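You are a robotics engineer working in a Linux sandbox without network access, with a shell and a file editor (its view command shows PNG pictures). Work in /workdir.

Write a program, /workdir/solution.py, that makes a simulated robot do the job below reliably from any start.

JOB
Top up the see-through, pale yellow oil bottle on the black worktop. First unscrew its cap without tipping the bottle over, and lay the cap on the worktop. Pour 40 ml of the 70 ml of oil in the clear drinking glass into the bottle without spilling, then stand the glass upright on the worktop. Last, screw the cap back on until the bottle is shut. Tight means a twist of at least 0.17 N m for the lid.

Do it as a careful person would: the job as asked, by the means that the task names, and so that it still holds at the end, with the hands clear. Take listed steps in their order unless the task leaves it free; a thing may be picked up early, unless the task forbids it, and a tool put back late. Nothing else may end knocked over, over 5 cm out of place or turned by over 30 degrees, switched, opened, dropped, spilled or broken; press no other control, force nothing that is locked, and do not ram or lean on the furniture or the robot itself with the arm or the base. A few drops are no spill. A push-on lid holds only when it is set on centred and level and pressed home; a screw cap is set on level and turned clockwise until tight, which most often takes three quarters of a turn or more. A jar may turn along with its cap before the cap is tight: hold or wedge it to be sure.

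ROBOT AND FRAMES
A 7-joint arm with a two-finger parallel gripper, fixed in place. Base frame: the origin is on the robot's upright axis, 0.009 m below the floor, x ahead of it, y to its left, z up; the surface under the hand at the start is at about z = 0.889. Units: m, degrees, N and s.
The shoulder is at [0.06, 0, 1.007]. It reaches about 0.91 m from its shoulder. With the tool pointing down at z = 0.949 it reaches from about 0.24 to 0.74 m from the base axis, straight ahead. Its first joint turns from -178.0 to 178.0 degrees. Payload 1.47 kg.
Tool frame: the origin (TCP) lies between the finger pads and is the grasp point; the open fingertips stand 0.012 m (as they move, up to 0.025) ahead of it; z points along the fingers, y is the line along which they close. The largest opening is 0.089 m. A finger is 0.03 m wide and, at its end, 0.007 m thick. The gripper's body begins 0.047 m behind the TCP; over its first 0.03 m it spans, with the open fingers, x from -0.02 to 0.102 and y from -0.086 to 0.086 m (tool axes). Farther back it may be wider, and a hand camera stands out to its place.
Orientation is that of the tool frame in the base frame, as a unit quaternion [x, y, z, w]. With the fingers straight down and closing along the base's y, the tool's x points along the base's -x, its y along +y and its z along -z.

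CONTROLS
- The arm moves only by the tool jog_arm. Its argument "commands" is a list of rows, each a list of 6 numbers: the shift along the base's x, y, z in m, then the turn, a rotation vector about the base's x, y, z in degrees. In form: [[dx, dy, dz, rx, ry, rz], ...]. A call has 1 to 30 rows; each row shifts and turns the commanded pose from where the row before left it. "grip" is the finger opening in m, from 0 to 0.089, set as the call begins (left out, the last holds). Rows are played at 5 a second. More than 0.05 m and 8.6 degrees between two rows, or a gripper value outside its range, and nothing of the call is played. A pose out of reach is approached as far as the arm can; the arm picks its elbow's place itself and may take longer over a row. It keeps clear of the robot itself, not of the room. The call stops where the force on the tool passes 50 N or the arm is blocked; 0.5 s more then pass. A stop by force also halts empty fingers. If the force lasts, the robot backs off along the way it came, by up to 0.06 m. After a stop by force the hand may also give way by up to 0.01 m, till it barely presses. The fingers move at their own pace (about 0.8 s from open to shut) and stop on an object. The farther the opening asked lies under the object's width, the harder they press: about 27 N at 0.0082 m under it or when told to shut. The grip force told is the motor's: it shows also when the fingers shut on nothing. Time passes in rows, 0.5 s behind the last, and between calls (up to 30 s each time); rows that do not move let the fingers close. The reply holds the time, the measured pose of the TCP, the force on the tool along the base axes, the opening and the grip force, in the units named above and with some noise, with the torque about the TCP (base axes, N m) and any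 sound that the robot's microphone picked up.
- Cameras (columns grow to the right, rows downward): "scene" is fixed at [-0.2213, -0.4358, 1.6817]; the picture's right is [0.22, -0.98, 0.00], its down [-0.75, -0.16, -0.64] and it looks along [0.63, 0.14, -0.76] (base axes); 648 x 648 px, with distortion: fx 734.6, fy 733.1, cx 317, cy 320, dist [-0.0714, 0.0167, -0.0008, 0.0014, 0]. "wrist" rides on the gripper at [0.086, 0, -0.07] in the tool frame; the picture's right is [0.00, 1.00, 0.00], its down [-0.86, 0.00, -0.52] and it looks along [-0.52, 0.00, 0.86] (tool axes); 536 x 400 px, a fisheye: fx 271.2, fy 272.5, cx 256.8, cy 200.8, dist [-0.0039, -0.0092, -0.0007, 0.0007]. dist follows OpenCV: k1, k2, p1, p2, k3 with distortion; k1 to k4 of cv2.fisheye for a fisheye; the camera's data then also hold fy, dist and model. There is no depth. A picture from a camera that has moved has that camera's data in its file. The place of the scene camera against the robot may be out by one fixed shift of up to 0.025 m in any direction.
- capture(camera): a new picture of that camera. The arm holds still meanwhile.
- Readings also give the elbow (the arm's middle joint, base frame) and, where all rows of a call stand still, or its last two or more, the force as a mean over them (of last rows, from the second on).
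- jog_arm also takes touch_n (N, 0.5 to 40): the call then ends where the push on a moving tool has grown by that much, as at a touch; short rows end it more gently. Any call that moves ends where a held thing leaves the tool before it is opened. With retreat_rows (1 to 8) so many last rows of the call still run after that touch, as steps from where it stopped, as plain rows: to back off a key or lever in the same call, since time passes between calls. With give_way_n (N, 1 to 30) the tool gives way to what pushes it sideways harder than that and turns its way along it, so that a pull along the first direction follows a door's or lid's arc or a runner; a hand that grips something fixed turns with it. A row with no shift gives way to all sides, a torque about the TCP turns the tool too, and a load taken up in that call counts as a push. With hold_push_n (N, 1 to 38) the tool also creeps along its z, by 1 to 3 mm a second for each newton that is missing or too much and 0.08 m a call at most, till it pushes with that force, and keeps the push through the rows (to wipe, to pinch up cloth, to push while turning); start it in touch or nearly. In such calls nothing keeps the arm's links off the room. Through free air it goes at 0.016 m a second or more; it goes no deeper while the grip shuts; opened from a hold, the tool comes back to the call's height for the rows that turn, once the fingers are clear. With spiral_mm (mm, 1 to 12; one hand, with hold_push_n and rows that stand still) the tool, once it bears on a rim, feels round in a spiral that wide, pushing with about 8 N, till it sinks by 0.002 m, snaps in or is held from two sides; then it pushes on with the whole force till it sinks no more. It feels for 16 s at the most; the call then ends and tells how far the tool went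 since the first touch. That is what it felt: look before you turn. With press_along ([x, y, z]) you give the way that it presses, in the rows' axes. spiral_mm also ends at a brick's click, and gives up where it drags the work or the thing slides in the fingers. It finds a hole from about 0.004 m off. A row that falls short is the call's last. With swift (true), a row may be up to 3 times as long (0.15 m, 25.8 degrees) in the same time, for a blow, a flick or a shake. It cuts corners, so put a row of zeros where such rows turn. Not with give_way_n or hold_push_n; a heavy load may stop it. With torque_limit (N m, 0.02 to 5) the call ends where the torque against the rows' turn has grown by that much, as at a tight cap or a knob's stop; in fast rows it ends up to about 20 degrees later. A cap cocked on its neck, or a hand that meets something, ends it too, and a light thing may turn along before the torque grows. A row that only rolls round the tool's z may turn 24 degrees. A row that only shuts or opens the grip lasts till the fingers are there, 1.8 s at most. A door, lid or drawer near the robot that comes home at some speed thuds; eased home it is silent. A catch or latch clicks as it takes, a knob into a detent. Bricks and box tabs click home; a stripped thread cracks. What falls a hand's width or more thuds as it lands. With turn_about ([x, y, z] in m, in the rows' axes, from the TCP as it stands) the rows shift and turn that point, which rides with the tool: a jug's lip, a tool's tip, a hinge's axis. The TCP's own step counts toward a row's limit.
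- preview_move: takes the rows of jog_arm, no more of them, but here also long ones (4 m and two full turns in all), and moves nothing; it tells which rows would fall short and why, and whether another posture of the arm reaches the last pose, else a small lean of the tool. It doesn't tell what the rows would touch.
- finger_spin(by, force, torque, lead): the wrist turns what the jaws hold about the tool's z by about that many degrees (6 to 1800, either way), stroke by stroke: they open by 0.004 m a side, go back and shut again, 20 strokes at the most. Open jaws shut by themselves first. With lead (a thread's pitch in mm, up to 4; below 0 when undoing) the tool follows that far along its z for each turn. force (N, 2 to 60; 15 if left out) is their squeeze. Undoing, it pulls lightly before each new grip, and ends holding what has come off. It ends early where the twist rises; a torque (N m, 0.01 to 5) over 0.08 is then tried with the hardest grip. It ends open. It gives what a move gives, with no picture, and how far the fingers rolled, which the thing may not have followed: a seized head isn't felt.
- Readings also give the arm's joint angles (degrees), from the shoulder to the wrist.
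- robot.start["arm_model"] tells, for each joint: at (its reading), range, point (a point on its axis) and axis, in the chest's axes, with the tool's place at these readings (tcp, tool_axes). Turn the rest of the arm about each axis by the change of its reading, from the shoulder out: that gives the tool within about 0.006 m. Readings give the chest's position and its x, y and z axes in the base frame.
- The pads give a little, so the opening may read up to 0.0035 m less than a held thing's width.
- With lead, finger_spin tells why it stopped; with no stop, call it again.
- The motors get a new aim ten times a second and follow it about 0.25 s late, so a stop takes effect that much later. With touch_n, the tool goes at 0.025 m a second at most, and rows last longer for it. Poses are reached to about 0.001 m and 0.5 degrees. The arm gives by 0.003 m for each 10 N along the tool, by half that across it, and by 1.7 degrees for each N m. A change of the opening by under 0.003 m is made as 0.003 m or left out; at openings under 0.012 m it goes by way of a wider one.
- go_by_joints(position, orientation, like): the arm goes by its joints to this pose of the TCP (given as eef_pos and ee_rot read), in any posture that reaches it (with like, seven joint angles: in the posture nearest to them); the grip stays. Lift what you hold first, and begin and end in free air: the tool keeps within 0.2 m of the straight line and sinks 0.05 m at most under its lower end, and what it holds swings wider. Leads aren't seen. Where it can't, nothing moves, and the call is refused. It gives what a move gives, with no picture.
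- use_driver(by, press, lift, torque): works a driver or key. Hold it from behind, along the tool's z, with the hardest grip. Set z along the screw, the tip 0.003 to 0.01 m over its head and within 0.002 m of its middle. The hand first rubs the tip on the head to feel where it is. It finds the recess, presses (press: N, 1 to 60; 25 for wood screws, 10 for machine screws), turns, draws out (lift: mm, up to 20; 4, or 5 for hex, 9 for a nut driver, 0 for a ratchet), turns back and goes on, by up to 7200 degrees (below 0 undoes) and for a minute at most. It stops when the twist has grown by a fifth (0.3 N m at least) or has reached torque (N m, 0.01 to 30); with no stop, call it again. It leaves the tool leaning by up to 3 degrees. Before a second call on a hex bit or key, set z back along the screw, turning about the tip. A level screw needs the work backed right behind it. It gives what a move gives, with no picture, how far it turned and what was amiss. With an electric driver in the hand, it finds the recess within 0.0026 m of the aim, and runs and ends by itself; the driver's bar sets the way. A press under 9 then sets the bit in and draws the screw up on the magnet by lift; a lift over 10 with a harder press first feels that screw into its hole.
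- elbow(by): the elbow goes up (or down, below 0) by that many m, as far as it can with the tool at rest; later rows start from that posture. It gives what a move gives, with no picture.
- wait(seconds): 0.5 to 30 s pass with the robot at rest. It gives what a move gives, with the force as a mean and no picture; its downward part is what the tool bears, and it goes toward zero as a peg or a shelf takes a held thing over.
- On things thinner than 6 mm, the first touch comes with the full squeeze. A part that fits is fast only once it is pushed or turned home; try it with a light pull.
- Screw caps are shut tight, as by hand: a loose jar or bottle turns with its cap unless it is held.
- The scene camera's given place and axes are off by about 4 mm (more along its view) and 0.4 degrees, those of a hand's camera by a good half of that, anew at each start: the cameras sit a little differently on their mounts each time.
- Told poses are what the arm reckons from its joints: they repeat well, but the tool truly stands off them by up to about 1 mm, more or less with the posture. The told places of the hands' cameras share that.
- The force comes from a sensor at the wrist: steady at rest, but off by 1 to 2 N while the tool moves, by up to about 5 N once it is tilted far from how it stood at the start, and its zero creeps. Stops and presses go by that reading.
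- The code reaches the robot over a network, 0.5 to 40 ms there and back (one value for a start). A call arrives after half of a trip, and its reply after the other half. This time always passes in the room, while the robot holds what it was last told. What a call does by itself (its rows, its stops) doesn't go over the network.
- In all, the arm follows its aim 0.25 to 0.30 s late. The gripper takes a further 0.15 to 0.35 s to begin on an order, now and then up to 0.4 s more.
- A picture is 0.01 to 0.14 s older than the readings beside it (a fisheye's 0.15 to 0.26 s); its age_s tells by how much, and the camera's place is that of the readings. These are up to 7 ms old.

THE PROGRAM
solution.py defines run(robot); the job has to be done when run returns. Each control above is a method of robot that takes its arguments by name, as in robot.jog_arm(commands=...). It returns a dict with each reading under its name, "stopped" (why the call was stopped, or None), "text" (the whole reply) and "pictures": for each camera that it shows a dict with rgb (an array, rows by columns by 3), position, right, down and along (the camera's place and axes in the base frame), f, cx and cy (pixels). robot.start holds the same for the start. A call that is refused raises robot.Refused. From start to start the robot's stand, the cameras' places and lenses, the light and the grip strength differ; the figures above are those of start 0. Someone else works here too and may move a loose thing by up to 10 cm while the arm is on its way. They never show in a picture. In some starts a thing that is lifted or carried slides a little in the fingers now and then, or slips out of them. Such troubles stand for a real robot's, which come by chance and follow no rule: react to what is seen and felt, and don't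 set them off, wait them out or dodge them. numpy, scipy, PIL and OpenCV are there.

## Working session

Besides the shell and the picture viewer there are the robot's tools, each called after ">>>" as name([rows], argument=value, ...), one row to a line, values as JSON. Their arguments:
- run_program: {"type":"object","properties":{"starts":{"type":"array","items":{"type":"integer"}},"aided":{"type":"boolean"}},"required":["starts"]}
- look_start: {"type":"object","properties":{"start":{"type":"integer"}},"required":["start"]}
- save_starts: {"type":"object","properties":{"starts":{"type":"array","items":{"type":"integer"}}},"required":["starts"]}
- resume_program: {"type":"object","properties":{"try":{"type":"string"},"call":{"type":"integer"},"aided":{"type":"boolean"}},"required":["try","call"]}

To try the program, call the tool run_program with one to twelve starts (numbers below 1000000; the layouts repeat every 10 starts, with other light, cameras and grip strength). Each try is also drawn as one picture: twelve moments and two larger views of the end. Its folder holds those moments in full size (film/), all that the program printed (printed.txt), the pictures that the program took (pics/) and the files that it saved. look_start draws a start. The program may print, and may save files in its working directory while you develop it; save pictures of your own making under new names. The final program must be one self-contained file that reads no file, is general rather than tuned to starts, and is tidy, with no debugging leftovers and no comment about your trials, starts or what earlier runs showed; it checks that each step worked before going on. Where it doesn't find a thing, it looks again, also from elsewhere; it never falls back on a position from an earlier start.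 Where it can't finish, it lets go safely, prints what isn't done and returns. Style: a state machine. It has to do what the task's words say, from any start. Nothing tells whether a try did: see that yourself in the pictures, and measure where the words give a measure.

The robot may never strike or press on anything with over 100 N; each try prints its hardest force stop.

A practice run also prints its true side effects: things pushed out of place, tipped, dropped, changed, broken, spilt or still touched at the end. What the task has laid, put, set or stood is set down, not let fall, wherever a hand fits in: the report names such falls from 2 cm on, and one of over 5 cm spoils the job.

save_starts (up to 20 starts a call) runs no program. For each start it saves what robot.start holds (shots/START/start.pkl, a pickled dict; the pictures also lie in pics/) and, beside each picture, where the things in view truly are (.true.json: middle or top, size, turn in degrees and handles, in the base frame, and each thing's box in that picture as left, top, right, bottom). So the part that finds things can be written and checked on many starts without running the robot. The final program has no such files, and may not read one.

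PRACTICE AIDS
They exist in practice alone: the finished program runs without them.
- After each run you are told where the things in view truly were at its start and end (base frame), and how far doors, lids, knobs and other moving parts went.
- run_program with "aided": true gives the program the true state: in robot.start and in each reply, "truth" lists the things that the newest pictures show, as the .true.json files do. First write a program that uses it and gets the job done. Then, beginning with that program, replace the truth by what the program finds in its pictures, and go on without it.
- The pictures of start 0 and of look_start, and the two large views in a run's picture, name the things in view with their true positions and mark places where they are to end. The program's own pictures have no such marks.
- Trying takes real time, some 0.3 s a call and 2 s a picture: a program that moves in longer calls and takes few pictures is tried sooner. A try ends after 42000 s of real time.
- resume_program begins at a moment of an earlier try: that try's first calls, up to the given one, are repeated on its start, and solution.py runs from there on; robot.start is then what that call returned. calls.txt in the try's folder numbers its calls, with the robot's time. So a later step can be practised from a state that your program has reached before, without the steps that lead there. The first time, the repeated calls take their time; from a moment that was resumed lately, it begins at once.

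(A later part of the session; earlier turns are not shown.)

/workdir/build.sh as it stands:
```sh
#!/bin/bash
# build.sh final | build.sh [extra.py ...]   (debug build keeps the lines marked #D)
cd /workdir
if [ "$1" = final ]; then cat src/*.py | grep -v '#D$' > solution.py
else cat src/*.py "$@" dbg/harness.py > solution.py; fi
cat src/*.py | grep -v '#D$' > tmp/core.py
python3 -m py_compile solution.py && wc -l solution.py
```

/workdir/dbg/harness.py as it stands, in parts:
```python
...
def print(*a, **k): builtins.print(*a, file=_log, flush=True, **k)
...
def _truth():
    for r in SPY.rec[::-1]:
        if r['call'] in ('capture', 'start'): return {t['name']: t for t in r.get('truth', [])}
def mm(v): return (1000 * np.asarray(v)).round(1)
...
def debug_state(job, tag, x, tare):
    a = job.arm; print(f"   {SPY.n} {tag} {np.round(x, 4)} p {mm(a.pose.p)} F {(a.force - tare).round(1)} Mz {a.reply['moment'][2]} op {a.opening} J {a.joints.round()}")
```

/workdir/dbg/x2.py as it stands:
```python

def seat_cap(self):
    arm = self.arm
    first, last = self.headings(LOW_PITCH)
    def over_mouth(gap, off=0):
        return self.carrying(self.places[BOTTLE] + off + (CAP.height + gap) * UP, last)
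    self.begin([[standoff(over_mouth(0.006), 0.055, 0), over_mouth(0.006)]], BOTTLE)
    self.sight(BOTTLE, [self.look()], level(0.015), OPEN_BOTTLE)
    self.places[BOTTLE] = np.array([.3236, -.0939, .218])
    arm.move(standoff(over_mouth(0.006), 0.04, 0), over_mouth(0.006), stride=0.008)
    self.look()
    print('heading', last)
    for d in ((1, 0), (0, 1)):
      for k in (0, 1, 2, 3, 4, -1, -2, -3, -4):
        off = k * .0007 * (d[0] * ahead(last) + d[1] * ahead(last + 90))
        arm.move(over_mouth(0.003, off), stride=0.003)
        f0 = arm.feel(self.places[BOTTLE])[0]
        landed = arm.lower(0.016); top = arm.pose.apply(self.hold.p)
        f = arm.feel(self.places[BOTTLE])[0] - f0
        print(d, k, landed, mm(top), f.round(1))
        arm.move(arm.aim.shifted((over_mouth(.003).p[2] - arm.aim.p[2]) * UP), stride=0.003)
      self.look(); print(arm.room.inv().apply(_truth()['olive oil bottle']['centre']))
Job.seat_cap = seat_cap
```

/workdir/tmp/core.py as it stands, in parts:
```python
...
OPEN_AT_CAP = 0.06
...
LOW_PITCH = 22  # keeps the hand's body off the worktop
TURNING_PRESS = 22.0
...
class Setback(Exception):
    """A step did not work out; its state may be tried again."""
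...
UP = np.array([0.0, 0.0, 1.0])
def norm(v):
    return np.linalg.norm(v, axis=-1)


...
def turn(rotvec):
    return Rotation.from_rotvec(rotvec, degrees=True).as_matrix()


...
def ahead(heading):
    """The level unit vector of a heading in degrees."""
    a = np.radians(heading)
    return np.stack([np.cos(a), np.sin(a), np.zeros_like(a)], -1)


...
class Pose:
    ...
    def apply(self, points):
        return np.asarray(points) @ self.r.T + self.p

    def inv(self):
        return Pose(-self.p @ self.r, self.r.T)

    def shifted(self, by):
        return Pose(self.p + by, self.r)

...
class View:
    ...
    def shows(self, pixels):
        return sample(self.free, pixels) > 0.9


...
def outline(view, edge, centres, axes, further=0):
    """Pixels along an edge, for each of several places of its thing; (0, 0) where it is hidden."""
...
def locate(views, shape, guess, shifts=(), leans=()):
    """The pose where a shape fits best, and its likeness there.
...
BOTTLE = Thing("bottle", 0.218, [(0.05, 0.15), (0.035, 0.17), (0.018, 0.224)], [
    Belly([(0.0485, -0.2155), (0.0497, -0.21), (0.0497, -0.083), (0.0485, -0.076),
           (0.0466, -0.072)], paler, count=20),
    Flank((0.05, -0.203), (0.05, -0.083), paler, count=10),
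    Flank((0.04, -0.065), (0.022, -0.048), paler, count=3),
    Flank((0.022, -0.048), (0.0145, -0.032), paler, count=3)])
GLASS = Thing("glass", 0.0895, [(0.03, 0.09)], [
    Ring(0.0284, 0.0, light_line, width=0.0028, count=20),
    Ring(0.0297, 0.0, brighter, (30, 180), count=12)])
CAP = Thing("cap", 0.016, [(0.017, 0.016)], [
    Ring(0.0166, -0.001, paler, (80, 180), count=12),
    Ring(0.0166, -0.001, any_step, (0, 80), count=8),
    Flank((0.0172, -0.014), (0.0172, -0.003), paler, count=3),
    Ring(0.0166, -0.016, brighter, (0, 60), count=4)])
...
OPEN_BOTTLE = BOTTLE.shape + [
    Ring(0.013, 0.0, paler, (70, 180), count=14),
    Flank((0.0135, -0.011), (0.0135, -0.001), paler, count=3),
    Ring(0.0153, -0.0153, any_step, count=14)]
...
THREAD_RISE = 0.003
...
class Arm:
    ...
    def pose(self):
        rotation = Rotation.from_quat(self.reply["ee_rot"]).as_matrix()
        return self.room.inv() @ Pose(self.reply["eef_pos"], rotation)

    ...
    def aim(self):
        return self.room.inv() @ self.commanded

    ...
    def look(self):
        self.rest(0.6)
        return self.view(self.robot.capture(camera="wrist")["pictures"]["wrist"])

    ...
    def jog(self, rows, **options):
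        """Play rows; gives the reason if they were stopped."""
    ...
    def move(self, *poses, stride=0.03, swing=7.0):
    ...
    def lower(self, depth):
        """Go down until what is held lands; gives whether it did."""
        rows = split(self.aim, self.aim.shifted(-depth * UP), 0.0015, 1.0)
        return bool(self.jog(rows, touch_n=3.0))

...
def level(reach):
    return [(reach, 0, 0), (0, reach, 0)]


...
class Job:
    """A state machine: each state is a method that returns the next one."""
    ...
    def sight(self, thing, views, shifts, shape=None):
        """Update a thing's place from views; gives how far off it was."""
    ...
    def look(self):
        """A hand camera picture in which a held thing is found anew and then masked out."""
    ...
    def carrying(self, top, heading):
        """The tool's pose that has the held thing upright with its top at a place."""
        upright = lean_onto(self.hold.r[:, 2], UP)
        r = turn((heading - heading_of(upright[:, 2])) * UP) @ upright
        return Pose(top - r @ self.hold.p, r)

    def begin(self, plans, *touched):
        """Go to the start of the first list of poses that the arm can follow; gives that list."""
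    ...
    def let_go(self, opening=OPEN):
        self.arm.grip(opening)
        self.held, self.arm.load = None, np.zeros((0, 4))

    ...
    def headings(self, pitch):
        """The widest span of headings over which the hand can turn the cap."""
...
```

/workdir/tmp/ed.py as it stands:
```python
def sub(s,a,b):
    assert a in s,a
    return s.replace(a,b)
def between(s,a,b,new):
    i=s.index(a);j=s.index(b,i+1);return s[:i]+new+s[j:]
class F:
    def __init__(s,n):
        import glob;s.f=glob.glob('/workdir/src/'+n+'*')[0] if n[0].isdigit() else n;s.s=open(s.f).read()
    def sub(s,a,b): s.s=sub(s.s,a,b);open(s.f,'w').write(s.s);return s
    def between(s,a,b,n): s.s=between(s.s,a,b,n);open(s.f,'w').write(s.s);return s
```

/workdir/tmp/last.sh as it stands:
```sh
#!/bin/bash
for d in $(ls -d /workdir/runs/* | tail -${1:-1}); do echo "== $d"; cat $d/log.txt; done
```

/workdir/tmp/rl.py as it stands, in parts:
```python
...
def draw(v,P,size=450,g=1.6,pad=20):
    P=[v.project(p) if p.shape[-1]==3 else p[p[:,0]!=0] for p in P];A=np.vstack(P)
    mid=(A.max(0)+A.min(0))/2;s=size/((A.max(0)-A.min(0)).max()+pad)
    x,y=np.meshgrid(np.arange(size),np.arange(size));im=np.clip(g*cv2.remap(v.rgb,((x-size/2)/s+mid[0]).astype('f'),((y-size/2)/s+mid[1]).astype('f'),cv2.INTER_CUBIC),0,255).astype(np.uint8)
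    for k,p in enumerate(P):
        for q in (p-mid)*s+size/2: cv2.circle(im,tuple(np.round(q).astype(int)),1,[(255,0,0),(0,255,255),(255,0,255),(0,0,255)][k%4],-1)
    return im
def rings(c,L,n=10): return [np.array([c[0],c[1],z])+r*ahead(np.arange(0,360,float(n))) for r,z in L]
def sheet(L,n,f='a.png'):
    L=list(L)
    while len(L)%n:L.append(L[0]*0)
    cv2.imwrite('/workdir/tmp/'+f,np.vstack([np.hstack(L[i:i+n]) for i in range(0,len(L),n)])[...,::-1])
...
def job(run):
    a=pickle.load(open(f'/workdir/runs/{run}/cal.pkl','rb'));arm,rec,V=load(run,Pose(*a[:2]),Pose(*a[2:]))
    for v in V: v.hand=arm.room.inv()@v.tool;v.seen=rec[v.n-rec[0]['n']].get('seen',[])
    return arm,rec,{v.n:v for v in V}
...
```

```bash
cd /workdir; tmp/last.sh 1
```

```text
== /workdir/runs/017_start2
   mount [-0.9  2.6  1.5] room [-0.0073  0.4207  0.8789] 46.0 err None
[gauge] call 267 t 383.9 wall 1
   269 seen glass [ 161.5 -323.8   89.5] s0.55 err [-0.2  0.1 -0.4] tilt 0.0/0 yaw 50.0
   oil score 0.52
   oil 28.20928430866054 poured 42.29071569133946 tilt 71.5
[take_cap] call 270 t 387.4 wall 7
   275 seen cap [ 321.1 -226.6   16. ] s0.86 err [-0.7 -0.3 -0.1] tilt 0.0/0 yaw 48.0 rel 356.0
   278 seen cap [ 321.2 -226.6   16. ] s0.86 err [-0.6 -0.3 -0.1] tilt 0.0/0 yaw 48.0 rel 356.0
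   283 seen cap [ 320.5 -226.2   16. ] s0.78 err [ 0.   0.  -0.1] tilt 0.0/0 yaw 48.0 rel 356.0
   286 held cap [-4.8  0.   9.7] s0.75 err [-0.2  0.3 -0.3] tilt 0.0/0 yaw 48.0 rel 356.0
[seat_cap] call 286 t 407.5 wall 42
   289 held cap [-4.9  0.3  9.6] s0.54 err [ 0.2 -0.5 -1. ] tilt 0.1/0 yaw 53.0 rel 1.0
   289 seen bottle [323.7 -93.5 218. ] s0.48 err [ 0.3  0.6 -0.1] tilt 0.0/0 yaw 52.0
   292 held cap [-4.7  0.3  9.7] s0.72 err [ 0.7 -0.3 -0.4] tilt 0.1/0 yaw 53.0 rel 1.0
heading 80
(1, 0) 0 True [323.5 -94.3 224.6] [ 0.1 -0.   0.2]
(1, 0) 1 True [323.9 -93.2 224.7] [-0.4 -0.5  2. ]
(1, 0) 2 True [323.7 -92.4 224.6] [-0.4  0.3  1.8]
(1, 0) 3 True [324.5 -91.2 224.8] [ 0.2 -0.   1.7]
(1, 0) 4 True [323.9 -91.8 225. ] [0.3 0.  1.7]
(1, 0) -1 True [323.8 -94.7 224.8] [ 0.3 -0.   1.5]
(1, 0) -2 True [323.2 -94.5 224.5] [-0.1  0.   2.1]
(1, 0) -3 True [322.4 -96.3 224.7] [-0.6 -0.3  1.5]
(1, 0) -4 True [323.9 -96.5 224.8] [0.1 0.1 2.2]
   357 held cap [-4.8 -0.1  9.6] s0.67 err [-0.6 -0.  -0.8] tilt 0.1/0 yaw 52.0 rel 1.0
[ 0.3234 -0.0955  0.1211]
(0, 1) 0 True [323.8 -93.7 224.7] [0.2 0.3 1.7]
(0, 1) 1 True [322.6 -94.1 224.8] [-0.3  0.4  1.9]
(0, 1) 2 True [321.8 -93.6 224.7] [0.3 0.3 2.2]
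(0, 1) 3 True [322.3 -93.1 224.4] [-0.   0.1  2. ]
(0, 1) 4 True [320.  -94.4 224.6] [ 0.4 -0.   1.6]
(0, 1) -1 True [325.  -93.2 224.7] [0.3 0.1 1.8]
(0, 1) -2 True [324.6 -93.9 224.8] [-0.1  0.2  2.1]
(0, 1) -3 True [325.2 -94.7 224.7] [ 0.3 -0.2  1.5]
(0, 1) -4 True [326.9 -93.8 224.6] [ 0.3 -0.1  1.5]
   422 held cap [-4.6  0.3  9.9] s0.68 err [0.  0.6 0. ] tilt 0.1/0 yaw 52.0 rel 1.0
[ 0.3277 -0.0941  0.1221]
Not done: the cap is not screwed back on tight.
calls 422 clock None cpu 1
```

```bash
cd /workdir && sed -i 's/arm.lower(0.016)/arm.lower(0.0065)/' dbg/x2.py && ./build.sh tmp/resume_state.py dbg/x2.py
```

```text
1394 solution.py
```

>>> resume_program(try="015_start2", call=267, aided=true)

```text
start 2: the program ran to its end; ended at 552 s after 155 calls; force stops 0; side effects: oil cruet/cap is still touched; picture: runs/018_start2/film.png
truly, at the start (base frame, m): olive oil bottle middle [0.287, 0.586, 0.988], turned 46.0 degrees; table glass middle [0.339, 0.315, 0.924], turned 46.0 degrees; end worktop top [0.381, 0.362, 0.879], turned -44.0 degrees; souvenir magnet middle [-0.109, 0.462, 1.276], turned -44.0 degrees; lid middle [0.287, 0.586, 1.093], turned 46.0 degrees; calendar magnet middle [-0.114, 0.467, 1.182], turned -44.0 degrees; wooden lid middle [0.148, 0.469, 0.968], turned 46.0 degrees; salt crock middle [0.148, 0.469, 0.917], turned 46.0 degrees; round magnet middle [-0.187, 0.534, 1.183], turned -44.0 degrees
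truly, at the end (base frame, m): olive oil bottle middle [0.285, 0.588, 0.988], turned 52.0 degrees; table glass middle [0.338, 0.312, 0.924], turned 50.0 degrees; end worktop top [0.381, 0.362, 0.879], turned -44.0 degrees; lid middle [0.287, 0.59, 1.108], turned 52.0 degrees; wooden lid middle [0.148, 0.469, 0.968], turned 46.0 degrees; salt crock middle [0.148, 0.469, 0.917], turned 46.0 degrees; kitchen top drawer middle [0.322, 0.43, 0.768], slid to 0.0 (shut 0.0, open 0.405); calendar magnet middle [-0.114, 0.467, 1.182], turned -44.0 degrees; souvenir magnet middle [-0.109, 0.462, 1.276], turned -44.0 degrees
truly, parts that move: kitchen top drawer slides from 0 (shut) to 405 (open) mm: 0 at the start, 0 to 0 on the way, 0 at the end; kitchen upper drawer slides from 0 (shut) to 405 (open) mm: 0 at the start, 0 to 0 on the way, 0 at the end; kitchen lower drawer slides from 0 (shut) to 405 (open) mm: 0 at the start, 0 to 0 on the way, 0 at the end
```

```bash
cd /workdir; tmp/last.sh 1 | tail -30
```

```text
   286 held cap [-5.3 -0.4  9.6] s0.76 err [-0.2 -0.3 -0.7] tilt 0.0/0 yaw 48.0 rel 356.0
[seat_cap] call 286 t 407.2 wall 39
   289 held cap [-5.2  0.1  9.7] s0.58 err [-0.1 -0.1  0.2] tilt 0.2/0 yaw 53.0 rel 1.0
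   289 seen bottle [323.7 -93.4 218. ] s0.49 err [ 0.2  0.7 -0.1] tilt 0.0/0 yaw 52.0
   292 held cap [-5.2  0.4  9.7] s0.71 err [ 0.1 -0.5  0.1] tilt 0.3/0 yaw 53.0 rel 1.0
heading 80
(1, 0) 0 False [323.6 -94.7 229.9] [ 0.2 -0.  -0. ]
(1, 0) 1 True [323.7 -93.7 234. ] [-0.1 -0.2  0.3]
(1, 0) 2 True [323.4 -92.3 234. ] [-0.3  0.6  0.4]
(1, 0) 3 True [324.8 -92.3 234. ] [-0.2 -0.1  0.3]
(1, 0) 4 True [323.8 -90.3 234.2] [-0.1 -0.3  0.2]
(1, 0) -1 False [323.6 -94.8 230.7] [-0.3 -0.3  0.4]
(1, 0) -2 True [322.6 -95.7 234.1] [-0.  -0.1  0.4]
(1, 0) -3 True [323.7 -96.  234. ] [ 0.  -0.1  0.5]
(1, 0) -4 True [323.2 -96.9 234. ] [-0.1 -0.2  0.5]
   357 held cap [-5.2  0.3  9.7] s0.72 err [-0.2  0.1 -0.1] tilt 0.2/0 yaw 53.0 rel 1.0
[ 0.3234 -0.0941  0.1091]
(0, 1) 0 True [323.5 -93.7 234.1] [-0.4 -0.   0.3]
(0, 1) 1 True [322.9 -93.6 234. ] [-0.2 -0.2  0.6]
(0, 1) 2 True [322.6 -93.6 234. ] [-0.3  0.1 -0.2]
(0, 1) 3 True [321.3 -94.1 234.3] [-0.2  0.1  0.8]
(0, 1) 4 True [320.7 -92.5 233.9] [-0.1  0.3  0.3]
(0, 1) -1 False [324.2 -94.3 230.2] [0.2 0.1 0.3]
(0, 1) -2 True [324.8 -95.  234.1] [ 0.3 -0.1  0.6]
(0, 1) -3 True [325.4 -94.1 234. ] [-0.1 -0.2  0.9]
(0, 1) -4 True [326.9 -94.3 234.1] [-0.1 -0.5  0.8]
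   422 held cap [-5.3  0.3  9.6] s0.72 err [ 0.6 -0.1 -0. ] tilt 0.5/0 yaw 52.0 rel 0.0
[ 0.3234 -0.0941  0.1091]
Not done: the cap is not screwed back on tight.
calls 422 clock None cpu 1
```

```bash
cd /workdir && cat > dbg/x2.py <<'E'

def seat_cap(self):
    arm = self.arm
    first, last = self.headings(LOW_PITCH)
    h = (first + last) / 2
    def at(fwd, up, tilt, off=0):
        return Pose(self.places[BOTTLE] + off + fwd * ahead(h) + up * UP, turn(tilt * np.cross(ahead(h), UP))) @ self.carrying(CAP.height * UP, h)
    self.begin([[at(-.055, .008, 0), at(-.003, .008, 15)]], BOTTLE)
    self.sight(BOTTLE, [self.look()], level(0.015), OPEN_BOTTLE)
    self.places[BOTTLE] = np.array([.3238, -.0946, .218])
    arm.move(at(-.003, .008, 15), stride=0.008)
    self.look()
    print('heading', h)
    for d in ((0, 0), (1.5, 0), (-1.5, 0), (0, 1.5), (0, -1.5), (2, 2), (-2, -2), (2, -2), (-2, 2), (0, 3), (0, -3)):
        off = .001 * (d[0] * ahead(h) + d[1] * ahead(h + 90))
        arm.move(at(-.004, .006, 15, off), stride=0.003, swing=3)
        landed = arm.lower(0.012); mouth = (arm.pose @ self.hold).apply(-CAP.height * UP)
        off = off + (mouth[2] - .218) * UP
        arm.move(at(-.004, .001, 15, off), at(.003, .001, 15, off), at(.003, -.002, 0, off), stride=0.001, swing=2)
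        f = arm.force
        l2 = arm.lower(.003); top = arm.pose.apply(self.hold.p)
        print(d, landed, mm(mouth), 'F', f.round(1), l2, mm(top))
        arm.move(at(0, -.003, 0, off), at(0, .006, 0, off), stride=0.002)
        self.look(); b = _truth()['olive oil bottle']; c = arm.room.inv().apply(b['centre']); print('      bottle', mm(c), b['tilt'])
        if norm(c[:2] - self.places[BOTTLE][:2]) > .0012: self.places[BOTTLE][:2] = c[:2]
    arm.move(at(.002, .002, 0), stride=0.003)
    print(arm.jog(np.zeros((3, 6)), hold_push_n=5, spiral_mm=4, press_along=[0, 0, -1]), mm(arm.pose.apply(self.hold.p)), arm.reply['text'][-400:])
Job.seat_cap = seat_cap
E
./build.sh tmp/resume_state.py dbg/x2.py
```

```text
1399 solution.py
```

>>> resume_program(try="015_start2", call=267, aided=true)

```text
start 2: the program ran to its end; ended at 572 s after 104 calls; force stops 0; side effects: oil cruet/cap is still touched; oil cruet/cap does not stay where it was left; picture: runs/019_start2/film.png
truly, at the start (base frame, m): olive oil bottle middle [0.287, 0.586, 0.988], turned 46.0 degrees; table glass middle [0.339, 0.315, 0.924], turned 46.0 degrees; end worktop top [0.381, 0.362, 0.879], turned -44.0 degrees; souvenir magnet middle [-0.109, 0.462, 1.276], turned -44.0 degrees; lid middle [0.287, 0.586, 1.093], turned 46.0 degrees; calendar magnet middle [-0.114, 0.467, 1.182], turned -44.0 degrees; wooden lid middle [0.148, 0.469, 0.968], turned 46.0 degrees; salt crock middle [0.148, 0.469, 0.917], turned 46.0 degrees; round magnet middle [-0.187, 0.534, 1.183], turned -44.0 degrees
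truly, at the end (base frame, m): olive oil bottle middle [0.274, 0.607, 0.989], turned 49.0 degrees; table glass middle [0.338, 0.312, 0.924], turned 50.0 degrees; end worktop top [0.381, 0.362, 0.879], turned -44.0 degrees; lid middle [0.274, 0.607, 1.106], turned 29.0 degrees; wooden lid middle [0.148, 0.469, 0.968], turned 46.0 degrees; salt crock middle [0.148, 0.469, 0.917], turned 46.0 degrees; kitchen top drawer middle [0.322, 0.43, 0.768], slid to 0.0 (shut 0.0, open 0.405); calendar magnet middle [-0.114, 0.467, 1.182], turned -44.0 degrees; souvenir magnet middle [-0.109, 0.462, 1.276], turned -44.0 degrees
truly, parts that move: kitchen top drawer slides from 0 (shut) to 405 (open) mm: 0 at the start, 0 to 0 on the way, 0 at the end; kitchen upper drawer slides from 0 (shut) to 405 (open) mm: 0 at the start, 0 to 0 on the way, 0 at the end; kitchen lower drawer slides from 0 (shut) to 405 (open) mm: 0 at the start, 0 to 0 on the way, 0 at the end
```

```bash
cd /workdir; tmp/last.sh 1 | tail -n +12 | grep -v "held cap"
```

```text
[seat_cap] call 286 t 407.4 wall 36
   SLID
   289 seen bottle [324.2 -93.8 218. ] s0.48 err [ 0.8  0.2 -0.1] tilt 0.0/0 yaw 52.0
heading 60.0
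(0, 0) True [321.4 -98.4 215.8] F [-0.1 -0.1 -0.5] False [325.3 -92.  226.1]
      bottle [325.6 -92.  109.1] 0
(1.5, 0) True [324.6 -94.1 215.1] F [-0.2 -0.1 -0.5] False [328.  -88.1 226.3]
      bottle [328.5 -87.8 109.1] 0
(-1.5, 0) True [326.  -93.1 216. ] F [-0.1  0.4 -0.7] False [329.3 -86.9 227.1]
      bottle [328.5 -87.8 109.1] 0
(0, 1.5) True [325.8 -91.2 216.4] F [-0.1  0.6 -1. ] False [328.9 -84.1 226.8]
      bottle [328.5 -87.8 109.1] 0
(0, -1.5) True [327.5 -91.9 217. ] F [-0.4  0.  -0.4] False [331.7 -86.7 227.5]
      bottle [328.5 -87.8 109.1] 0
(2, 2) True [327.4 -89.4 215.4] F [-0.1  0.5 -0.5] False [329.  -82.7 226.2]
      bottle [328.6 -82.1 109.1] 0
(-2, -2) True [327.1 -88.3 216.6] F [-0.6  0.3 -0.2] False [331.3 -82.5 227.1]
      bottle [329.3 -82.8 109.1] 0
(2, -2) True [329.4 -84.3 216. ] F [-0.9  0.2 -0.2] False [333.8 -80.1 226.5]
      bottle [332.2 -80.1 110.1] 0
(-2, 2) True [329.1 -85.7 216.4] F [-0.2  0.5 -0.2] False [330.5 -78.3 227. ]
      bottle [331.5 -76.5 109.1] 0
(0, 3) True [327.2 -78.5 218.8] F [-0.7 -0.6  3.5] True [330.5 -72.2 234.8]
      bottle [332.3 -74.4 109.1] 0
(0, -3) True [332.9 -79.4 218.6] F [-0.9 -0.4  3.6] True [335.9 -73.4 234.5]
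      bottle [332.3 -74.4 109.1] 0
None [330.3 -73.  234.1] 84]
moment: [-0.07, -0.02, -0.03]
opening: 0.0332
grip_force: 28.0
joint angles: [46.6, 4.8, 14.8, 109.1, 82.2, 40.5, -101.4]
elbow: [0.1021, 0.0639, 1.2948]
joints allow a turn about the tool's z of: [270.0, -70.0]
the tool went since the first touch: [-0.0023, -0.0026, 0.0002]
chest position: [-0.0002, -0.0001, 1.0071]
chest axes: [[1.0, 0.0, 0.0001], [0.0, 1.0, 0.0001], [-0.0001, -0.0001, 1.0]]
Not done: the cap is not screwed back on tight.
calls 371 clock 572.3 cpu 1
```

```bash
cd /workdir && cat > tmp/p1.py <<'E'
from ed import *
F('50').between('    def seat_cap','    def tighten','''    def seat_cap(self):
        """Hook the tipped cap's skirt behind the neck, level it, and lower it onto the thread."""
        arm = self.arm
        heading = np.mean(self.headings(LOW_PITCH))

        def at_mouth(forward, aside, up, tip):
            offset = forward * ahead(heading) + aside * ahead(heading + 90) + up * UP
            tipped = Pose(self.places[BOTTLE] + offset, turn(tip * ahead(heading - 90)))
            return tipped @ self.carrying(CAP.height * UP, heading)

        self.begin([[at_mouth(-0.055, 0, 0.01, 0), at_mouth(0, 0, 0.01, 15)]], BOTTLE)
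        for aside in (0.0, 0.002, -0.002):
            self.sight(BOTTLE, [self.look()], level(0.015), OPEN_BOTTLE)
            arm.move(at_mouth(-0.004, aside, 0.01, 15), stride=0.008, swing=3.0)
            self.look()
            arm.move(at_mouth(-0.004, aside, 0.006, 15), stride=0.002)
            if arm.lower(0.014):
                up = (arm.pose @ self.hold).apply(-CAP.height * UP)[2] - BOTTLE.height + 0.001
                arm.move(at_mouth(-0.004, aside, up, 15), at_mouth(0.003, aside, up, 15),
                         at_mouth(0.002, aside, up - 0.003, 0), stride=0.001, swing=2.0)
                landed = arm.lower(0.014)
                top = arm.pose.apply(self.hold.p)
                debug_state(self, 'landed', np.r_[up, top], 0)  #D
                if landed and top[2] < BOTTLE.height + CAP.height - 0.005:
                    self.places[CAP] = np.r_[top[:2], self.shut_top + THREAD_RISE]
                    self.let_go(OPEN_AT_CAP)
                    self.push, self.turned = TURNING_PRESS, 0.0
                    return self.tighten
            arm.move(arm.aim.shifted(0.012 * UP), at_mouth(-0.055, 0, 0.01, 0), stride=0.004)
        raise Setback("the cap does not go over the neck")

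''')
E
cd tmp && python3 p1.py && cd .. && ./build.sh tmp/resume_state.py
```

```text
1376 solution.py
```

>>> resume_program(try="015_start2", call=267, aided=true)

```text
start 2: the program ran to its end; ended at 644 s after 187 calls; force stops 0; side effects: none; picture: runs/020_start2/film.png
truly, at the start (base frame, m): olive oil bottle middle [0.287, 0.586, 0.988], turned 46.0 degrees; table glass middle [0.339, 0.315, 0.924], turned 46.0 degrees; end worktop top [0.381, 0.362, 0.879], turned -44.0 degrees; souvenir magnet middle [-0.109, 0.462, 1.276], turned -44.0 degrees; lid middle [0.287, 0.586, 1.093], turned 46.0 degrees; calendar magnet middle [-0.114, 0.467, 1.182], turned -44.0 degrees; wooden lid middle [0.148, 0.469, 0.968], turned 46.0 degrees; salt crock middle [0.148, 0.469, 0.917], turned 46.0 degrees; round magnet middle [-0.187, 0.534, 1.183], turned -44.0 degrees
truly, at the end (base frame, m): olive oil bottle middle [0.286, 0.593, 0.988], turned -5.0 degrees; table glass middle [0.338, 0.312, 0.924], turned 50.0 degrees; end worktop top [0.381, 0.362, 0.879], turned -44.0 degrees; lid middle [0.286, 0.593, 1.093], turned 65.0 degrees; wooden lid middle [0.148, 0.469, 0.968], turned 46.0 degrees; salt crock middle [0.148, 0.469, 0.917], turned 46.0 degrees; kitchen top drawer middle [0.322, 0.43, 0.768], slid to 0.0 (shut 0.0, open 0.405)
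truly, parts that move: kitchen top drawer slides from 0 (shut) to 405 (open) mm: 0 at the start, 0 to 0 on the way, 0 at the end; kitchen upper drawer slides from 0 (shut) to 405 (open) mm: 0 at the start, 0 to 0 on the way, 0 at the end; kitchen lower drawer slides from 0 (shut) to 405 (open) mm: 0 at the start, 0 to 0 on the way, 0 at the end
```

```bash
cd /workdir; tmp/last.sh 1 | tail -n +12 | cut -c1-130
```

```text
[seat_cap] call 286 t 407.4 wall 37
   289 held cap [-5.7  0.   9.9] s0.73 err [-0.1 -0.2 -0.9] tilt 0.2/0 yaw 33.0 rel 341.0
   289 seen bottle [323.7 -93.5 218. ] s0.48 err [ 0.2  0.5 -0.1] tilt 0.0/0 yaw 52.0
   292 held cap [-5.6  0.3 10. ] s0.66 err [ 0.4 -0.3 -0.4] tilt 14.8/15 yaw 32.0 rel 340.0
   296 landed [-0.0009  0.3249 -0.093   0.2246] p [321.2 -99.6 233.4] F [0.5 0.3 0.4] Mz 0.01 op 0.0332 J [  50.    3.    8.  112.
[tighten] call 297 t 426.1 wall 76
   299 seen cap [326.1 -92.9 224.5] s0.56 err [-0.2 -0.2 -0.6] tilt 0.0/0 yaw 32.0 rel 340.0
   302 seen cap [326.3 -92.8 223.9] s0.58 err [ 0.  -0.1 -1.2] tilt 0.0/0 yaw 32.0 rel 340.0
   312 turn [ 0.0002 -0.001  -0.016 ] p [ 322.9 -101.4  226.5] F [-1.5 -0.4 18.6] Mz 0.0 op 0.0332 J [  44.    9.    9.  109.   88
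   314 turn [-0.0002 -0.0011 -0.0175] p [319.1 -98.7 226. ] F [-0.1 -1.6 17.2] Mz 0.06 op 0.0332 J [  51.   -0.   16.  118.  122. 
   twist 0.029403190255579737 push 22.0 turned 60.0 rise 0.0024399999999999977
[tighten] call 320 t 457.4 wall 135
   322 seen cap [325.9 -92.8 223.9] s0.61 err [-0.4 -0.2 -0.2] tilt 0.0/0 yaw -27.0 rel 281.0
   325 seen cap [326.1 -92.6 223.3] s0.61 err [-0.2  0.1 -0.8] tilt 0.0/0 yaw -27.0 rel 281.0
   336 turn [-0.     -0.0013 -0.0161] p [ 322.7 -101.6  226.5] F [-3.   0.1 19.9] Mz -0.03 op 0.0332 J [  45.    9.    8.  109.   
   339 turn [-0.001  -0.0012 -0.0175] p [319.1 -98.9 226.3] F [-1.6 -0.6 18. ] Mz 0.02 op 0.0332 J [  52.   -1.   15.  118.  123. 
   twist 0.05914098115095833 push 22.0 turned 120.0 rise 0.0018199999999999328
[tighten] call 345 t 491.2 wall 197
   347 seen cap [326.1 -92.4 223.3] s0.58 err [-0.2  0.2  0.2] tilt 0.0/0 yaw -87.0 rel 221.0
   350 seen cap [326.1 -92.3 223. ] s0.58 err [-0.2  0.4 -0.2] tilt 0.0/0 yaw -87.0 rel 221.0
   361 turn [ 0.0002 -0.0011 -0.016 ] p [ 323.3 -100.7  226.2] F [-1.8  0.1 18.5] Mz 0.03 op 0.0332 J [  45.    9.    8.  109.   8
   365 turn [-0.0005 -0.0009 -0.0188] p [319.8 -98.2 225.6] F [-1.4 -1.6 18.9] Mz 0.02 op 0.0332 J [  53.   -0.   14.  118.  124. 
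   twist 0.06727656734480167 push 22.0 turned 180.0 rise 0.0014599999999999336
[tighten] call 371 t 527.6 wall 266
   373 seen cap [326.1 -92.7 223. ] s0.58 err [-0.2  0.  -0.2] tilt 0.0/0 yaw -147.0 rel 161.0
   376 seen cap [326.6 -92.4 222. ] s0.58 err [ 0.3  0.3 -1.2] tilt 0.0/0 yaw -147.0 rel 161.0
   387 turn [ 0.0004 -0.0014 -0.0158] p [ 323.3 -101.1  225.3] F [-1.9  0.1 19.4] Mz -0.06 op 0.0332 J [  46.    9.    7.  109.   
   391 turn [-0.0004 -0.0013 -0.0181] p [319.5 -98.2 224.9] F [-1.2 -1.3 19.7] Mz -0.02 op 0.0332 J [  53.   -0.   14.  118.  124.
   twist -0.047073556985854234 push 22.0 turned 240.0 rise 0.0004899999999999349
[tighten] call 397 t 563.5 wall 333
   399 seen cap [326.  -91.7 222. ] s0.59 err [-0.4 -0.4 -0.2] tilt 0.0/0 yaw 153.0 rel 101.0
   402 seen cap [325.9 -91.7 221.8] s0.59 err [-0.4 -0.4 -0.4] tilt 0.0/0 yaw 153.0 rel 101.0
   413 turn [-0.0001 -0.0011 -0.0157] p [ 323.5 -100.9  225.4] F [-1.  -1.5 19.8] Mz 0.19 op 0.0332 J [  46.    9.    6.  109.   8
   418 turn [ 0.0002 -0.0018 -0.018 ] p [320.3 -98.8 225.1] F [-1.6 -2.3 19.7] Mz 0.1 op 0.0332 J [  54.   -0.   13.  118.  124.  
   twist 0.16548916010080802 push 22.0 turned 300.0 rise 0.00025999999999992696
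[tighten] call 424 t 600.7 wall 403
   426 seen cap [327.5 -92.6 221.8] s0.57 err [-0.2  0.2 -0.4] tilt 0.0/0 yaw 93.0 rel 82.0
   429 seen cap [327.6 -92.4 221. ] s0.59 err [-0.1  0.3 -1.1] tilt 0.0/0 yaw 93.0 rel 82.0
   440 turn [-0.0017 -0.0009 -0.0279] p [322.6 -99.7 224.1] F [-0.8 -1.4 30.9] Mz 0.26 op 0.0332 J [  48.    3.   10.  117.  103. 
   443 turn [-0.0017 -0.0012 -0.0301] p [320.4 -97.  223.8] F [-2.3 -1.5 31.7] Mz 0.23 op 0.0332 J [  52.    0.   14.  118.  124. 
   twist 0.26499357568141907 push 34.0 turned 330.0 rise -0.00048000000000009146
[withdraw] call 449 t 636.1 wall 473
   454 seen cap [327.6 -92.4 221. ] s0.00 err [-0.1 -1.1 -1.1] tilt 0.0/0 yaw 65.0 rel 70.0
The bottle is shut, with 42 ml poured in.
calls 454 clock None cpu 2
```

```bash
cd /workdir && cat > tmp/t1.py <<'E'
from rl import *
L=[]
arm,rec,V=job('015_start2')
for n in (241,244,247,250,253,257):
    v=V[n];c=np.array([.3235,-.0943,.218]);L.append(draw(v,rings(c,[(.013,.218)],20),500,1.3,45))
sheet(L,3)
E
cd tmp && python3 t1.py; nproc
```

```text
2
```

View /workdir/tmp/a.png

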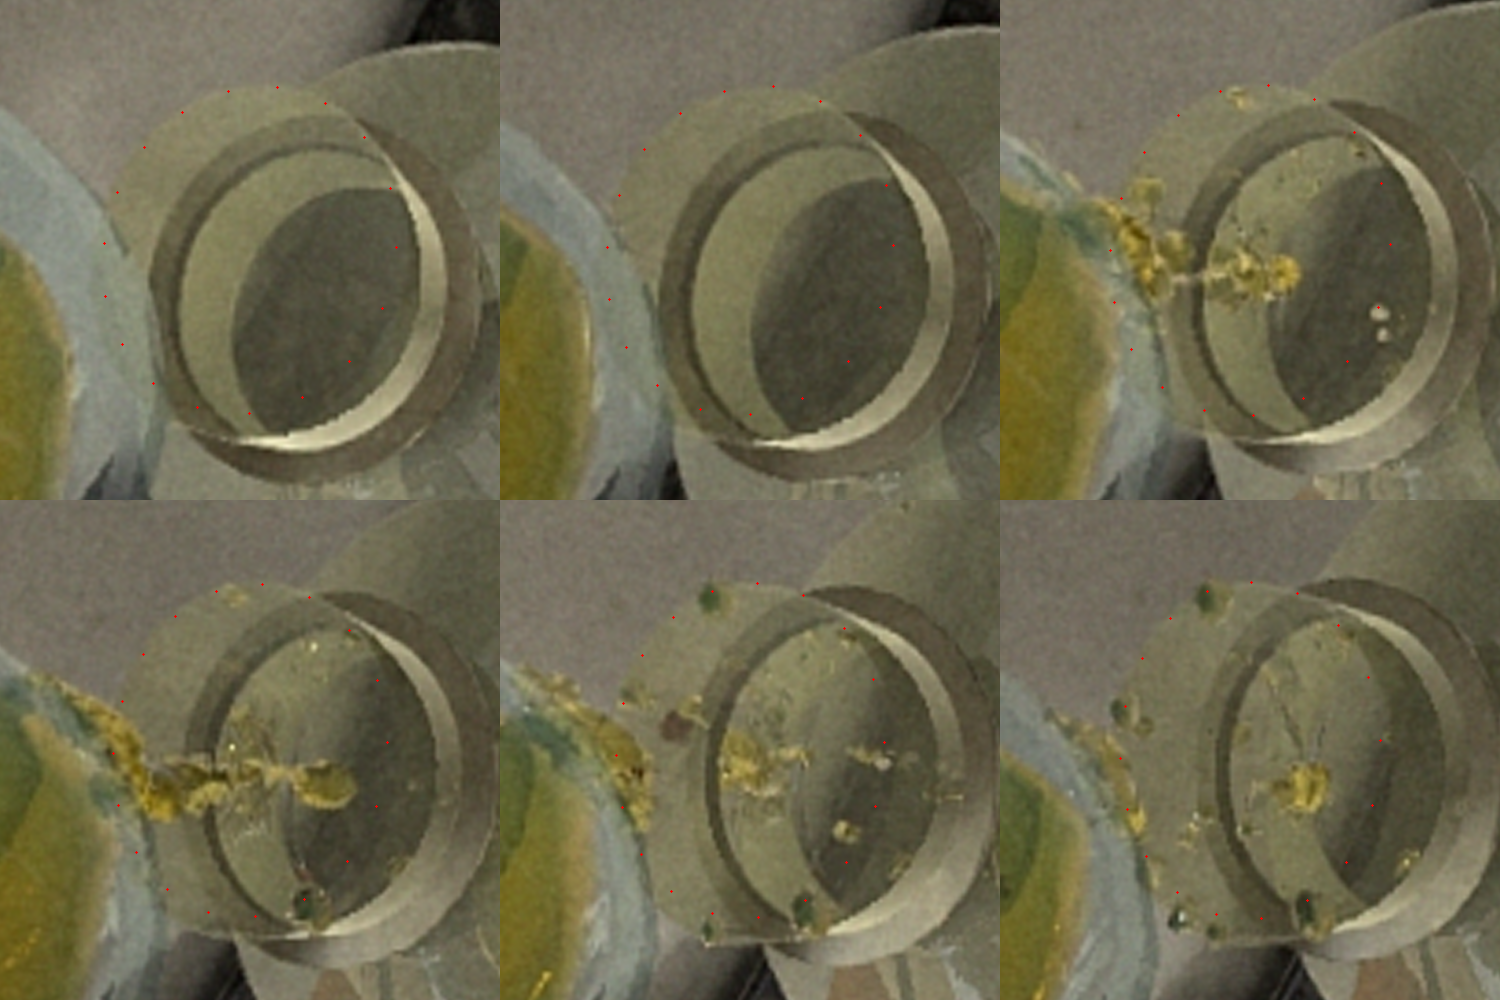

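```bash
cd /workdir && cat > tmp/t5.py <<'E'
from rl import *
for run in sys.argv[1:]:
  arm,rec,V=job(run);done={}
  for n,v in V.items():
    for s in v.seen:
      if v.tag=='survey' or s[3]==0 or (v.opening<.056 and s[0]!='bottle') : continue
      k=(v.tag,s[0]);done[k]=done.get(k,0)+1
      if done[k]>2:continue
      sh={'cap':CAP.shape,'glass':GLASS.shape,'bottle':OPEN_BOTTLE}[s[0]]
      F=[locate([v],sh,Pose(s[1]+d*ahead(a)),level(.015))[1] for d in (.03,.06,.09) for a in np.arange(0,360,45.)]
      print(run,n,k,f'true {s[3]:.2f} false',np.sort(F)[::-1][:4].round(2))
E
cd tmp && python3 t5.py 014_start1 015_start2 020_start2
```

```text
014_start1 25 ('loosen', 'cap') true 0.68 false [0.42 0.42 0.38 0.35]
014_start1 28 ('loosen', 'cap') true 0.67 false [0.37 0.37 0.37 0.34]
014_start1 200 ('lift_cap', 'cap') true 0.62 false [0.53 0.3  0.3  0.3 ]
014_start1 203 ('lift_cap', 'cap') true 0.61 false [0.42 0.36 0.35 0.35]
014_start1 230 ('lay_cap', 'cap') true 0.87 false [0.4  0.4  0.4  0.34]
014_start1 234 ('take_glass', 'glass') true 0.72 false [0.21 0.19 0.19 0.11]
014_start1 237 ('take_glass', 'glass') true 0.66 false [0.17 0.16 0.15 0.12]
015_start2 24 ('loosen', 'cap') true 0.65 false [0.45 0.45 0.41 0.41]
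015_start2 27 ('loosen', 'cap') true 0.67 false [0.39 0.38 0.38 0.36]
015_start2 182 ('lift_cap', 'cap') true 0.65 false [0.37 0.37 0.36 0.32]
015_start2 185 ('lift_cap', 'cap') true 0.65 false [0.4  0.38 0.35 0.35]
015_start2 216 ('lay_cap', 'cap') true 0.88 false [0.4  0.39 0.39 0.39]
015_start2 220 ('reach_glass', 'glass') true 0.76 false [0.23 0.22 0.17 0.13]
015_start2 223 ('gauge', 'glass') true 0.68 false [0.19 0.18 0.15 0.12]
015_start2 235 ('pour', 'bottle') true 0.61 false [0.4  0.4  0.39 0.37]
015_start2 238 ('pour', 'bottle') true 0.52 false [0.44 0.43 0.42 0.41]
015_start2 267 ('gauge', 'glass') true 0.57 false [0.21 0.21 0.2  0.19]
020_start2 269 ('gauge', 'glass') true 0.55 false [0.2  0.2  0.17 0.16]
020_start2 275 ('take_cap', 'cap') true 0.86 false [0.44 0.44 0.43 0.41]
020_start2 278 ('take_cap', 'cap') true 0.86 false [0.43 0.42 0.42 0.41]
020_start2 289 ('seat_cap', 'bottle') true 0.48 false [0.46 0.4  0.39 0.35]
020_start2 299 ('tighten', 'cap') true 0.56 false [0.47 0.46 0.45 0.39]
020_start2 302 ('tighten', 'cap') true 0.58 false [0.48 0.38 0.38 0.32]
```

```bash
cd /workdir && cat > tmp/t6.py <<'E'
from rl import *
arm,rec,V=job('015_start2');V=[v for v in V.values() if v.tag=='survey'];print(len(V))
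for vs in (V[-4:],V[-5:]):
 for th in (GLASS,CAP,BOTTLE):
  print(th.name)
  for y in np.arange(-.04,-.45,-.05):
    C=np.array([[x,y,th.height] for x in np.arange(.04,.5,.05)]);a=np.tile(UP,(len(C),1))
    s=np.hstack([v.shows(outline(v,e,C,a)) for v in vs for e in th.shape]).mean(1);print(f'{y:.2f}',(10*s).astype(int))
E
cd tmp && python3 t6.py | pr -3 -t -w 120 | head -40
```

```text
7					bottle					cap
glass					-0.04 [ 5  6  7	 8  9 10 10  9	7  7]	-0.04 [ 7  7  7 10 10 10  9  8	8  8]
-0.04 [ 7  7  8 10 10 10 10 10 10  8]	-0.09 [5 7 8 8 9 9 9 9 8 7]		-0.09 [ 8  8  9 10 10 10 10  9	8  8]
-0.09 [ 7  6  7	 9 10 10 10 10	9  8]	-0.14 [6 7 7 8 9 9 9 9 8 7]		-0.14 [ 7  9 10 10 10 10 10 10	9  6]
-0.14 [ 7  8  8 10 10 10 10 10	8  7]	-0.19 [5 7 7 7 8 9 9 8 8 7]		-0.19 [ 6  8 10 10 10 10 10 10	9  7]
-0.19 [ 6  7 10 10 10 10 10  9	7  7]	-0.24 [5 6 6 7 8 8 8 8 7 6]		-0.24 [ 6  7 10	 9 10 10 10 10	8  8]
-0.24 [ 5  5  8 10 10 10 10  8	7  7]	-0.29 [4 4 5 7 7 7 7 7 7 6]		-0.29 [ 6  8  9 10 10  9  9  8	7  8]
-0.29 [ 3  5  8 10  9  8  8  6	7  7]	-0.34 [3 3 4 5 6 5 5 5 6 5]		-0.34 [5 6 6 8 9 7 6 5 6 8]
-0.34 [3 5 5 7 6 5 5 6 7 7]		-0.39 [3 3 4 4 4 4 4 4 4 5]		-0.39 [6 6 6 6 6 5 5 4 5 8]
-0.39 [4 5 5 5 4 4 3 4 6 5]		-0.44 [3 3 3 3 3 3 3 3 3 3]		-0.44 [6 6 6 6 5 5 6 4 4 5]
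-0.44 [3 3 3 3 3 4 3 2 3 4]		glass					bottle
cap					-0.04 [ 8  7  8 10 10  8  8  8	8  6]	-0.04 [6 7 7 8 8 8 8 7 6 5]
-0.04 [ 6  6  7 10 10 10 10 10 10 10]	-0.09 [ 8  7  8	 9 10  9  8  8	7  6]	-0.09 [6 7 8 8 9 8 8 7 6 5]
-0.09 [ 7  7  8 10 10 10 10 10 10 10]	-0.14 [ 8  8  9 10 10 10  9  8	6  6]	-0.14 [6 7 8 8 9 8 8 8 7 6]
-0.14 [ 6  9 10 10 10 10 10 10 10  8]	-0.19 [ 7  8 10 10 10 10 10  8	6  6]	-0.19 [6 7 7 7 8 9 8 7 7 6]
-0.19 [ 5  7 10 10 10 10 10 10	9  7]	-0.24 [ 6  6  9 10 10 10 10  8	7  6]	-0.24 [5 6 6 7 8 9 8 7 7 6]
-0.24 [ 5  6 10	 9 10 10 10 10	8  7]	-0.29 [ 5  6  8 10  9  9  8  7	8  8]	-0.29 [5 4 5 7 8 7 7 7 7 6]
-0.29 [ 5  7  8 10 10  9  8  7	6  7]	-0.34 [4 6 6 7 7 6 6 6 8 8]		-0.34 [4 4 5 6 6 6 6 6 6 6]
-0.34 [4 5 5 8 9 6 5 4 5 7]		-0.39 [5 6 6 6 5 5 4 5 6 6]		-0.39 [4 4 4 5 5 5 5 5 5 6]
-0.39 [5 5 5 5 5 4 4 2 4 7]		-0.44 [4 4 4 4 4 5 4 4 5 5]		-0.44 [4 4 4 4 4 4 4 4 4 4]
-0.44 [5 5 5 5 4 4 5 2 2 4]
```

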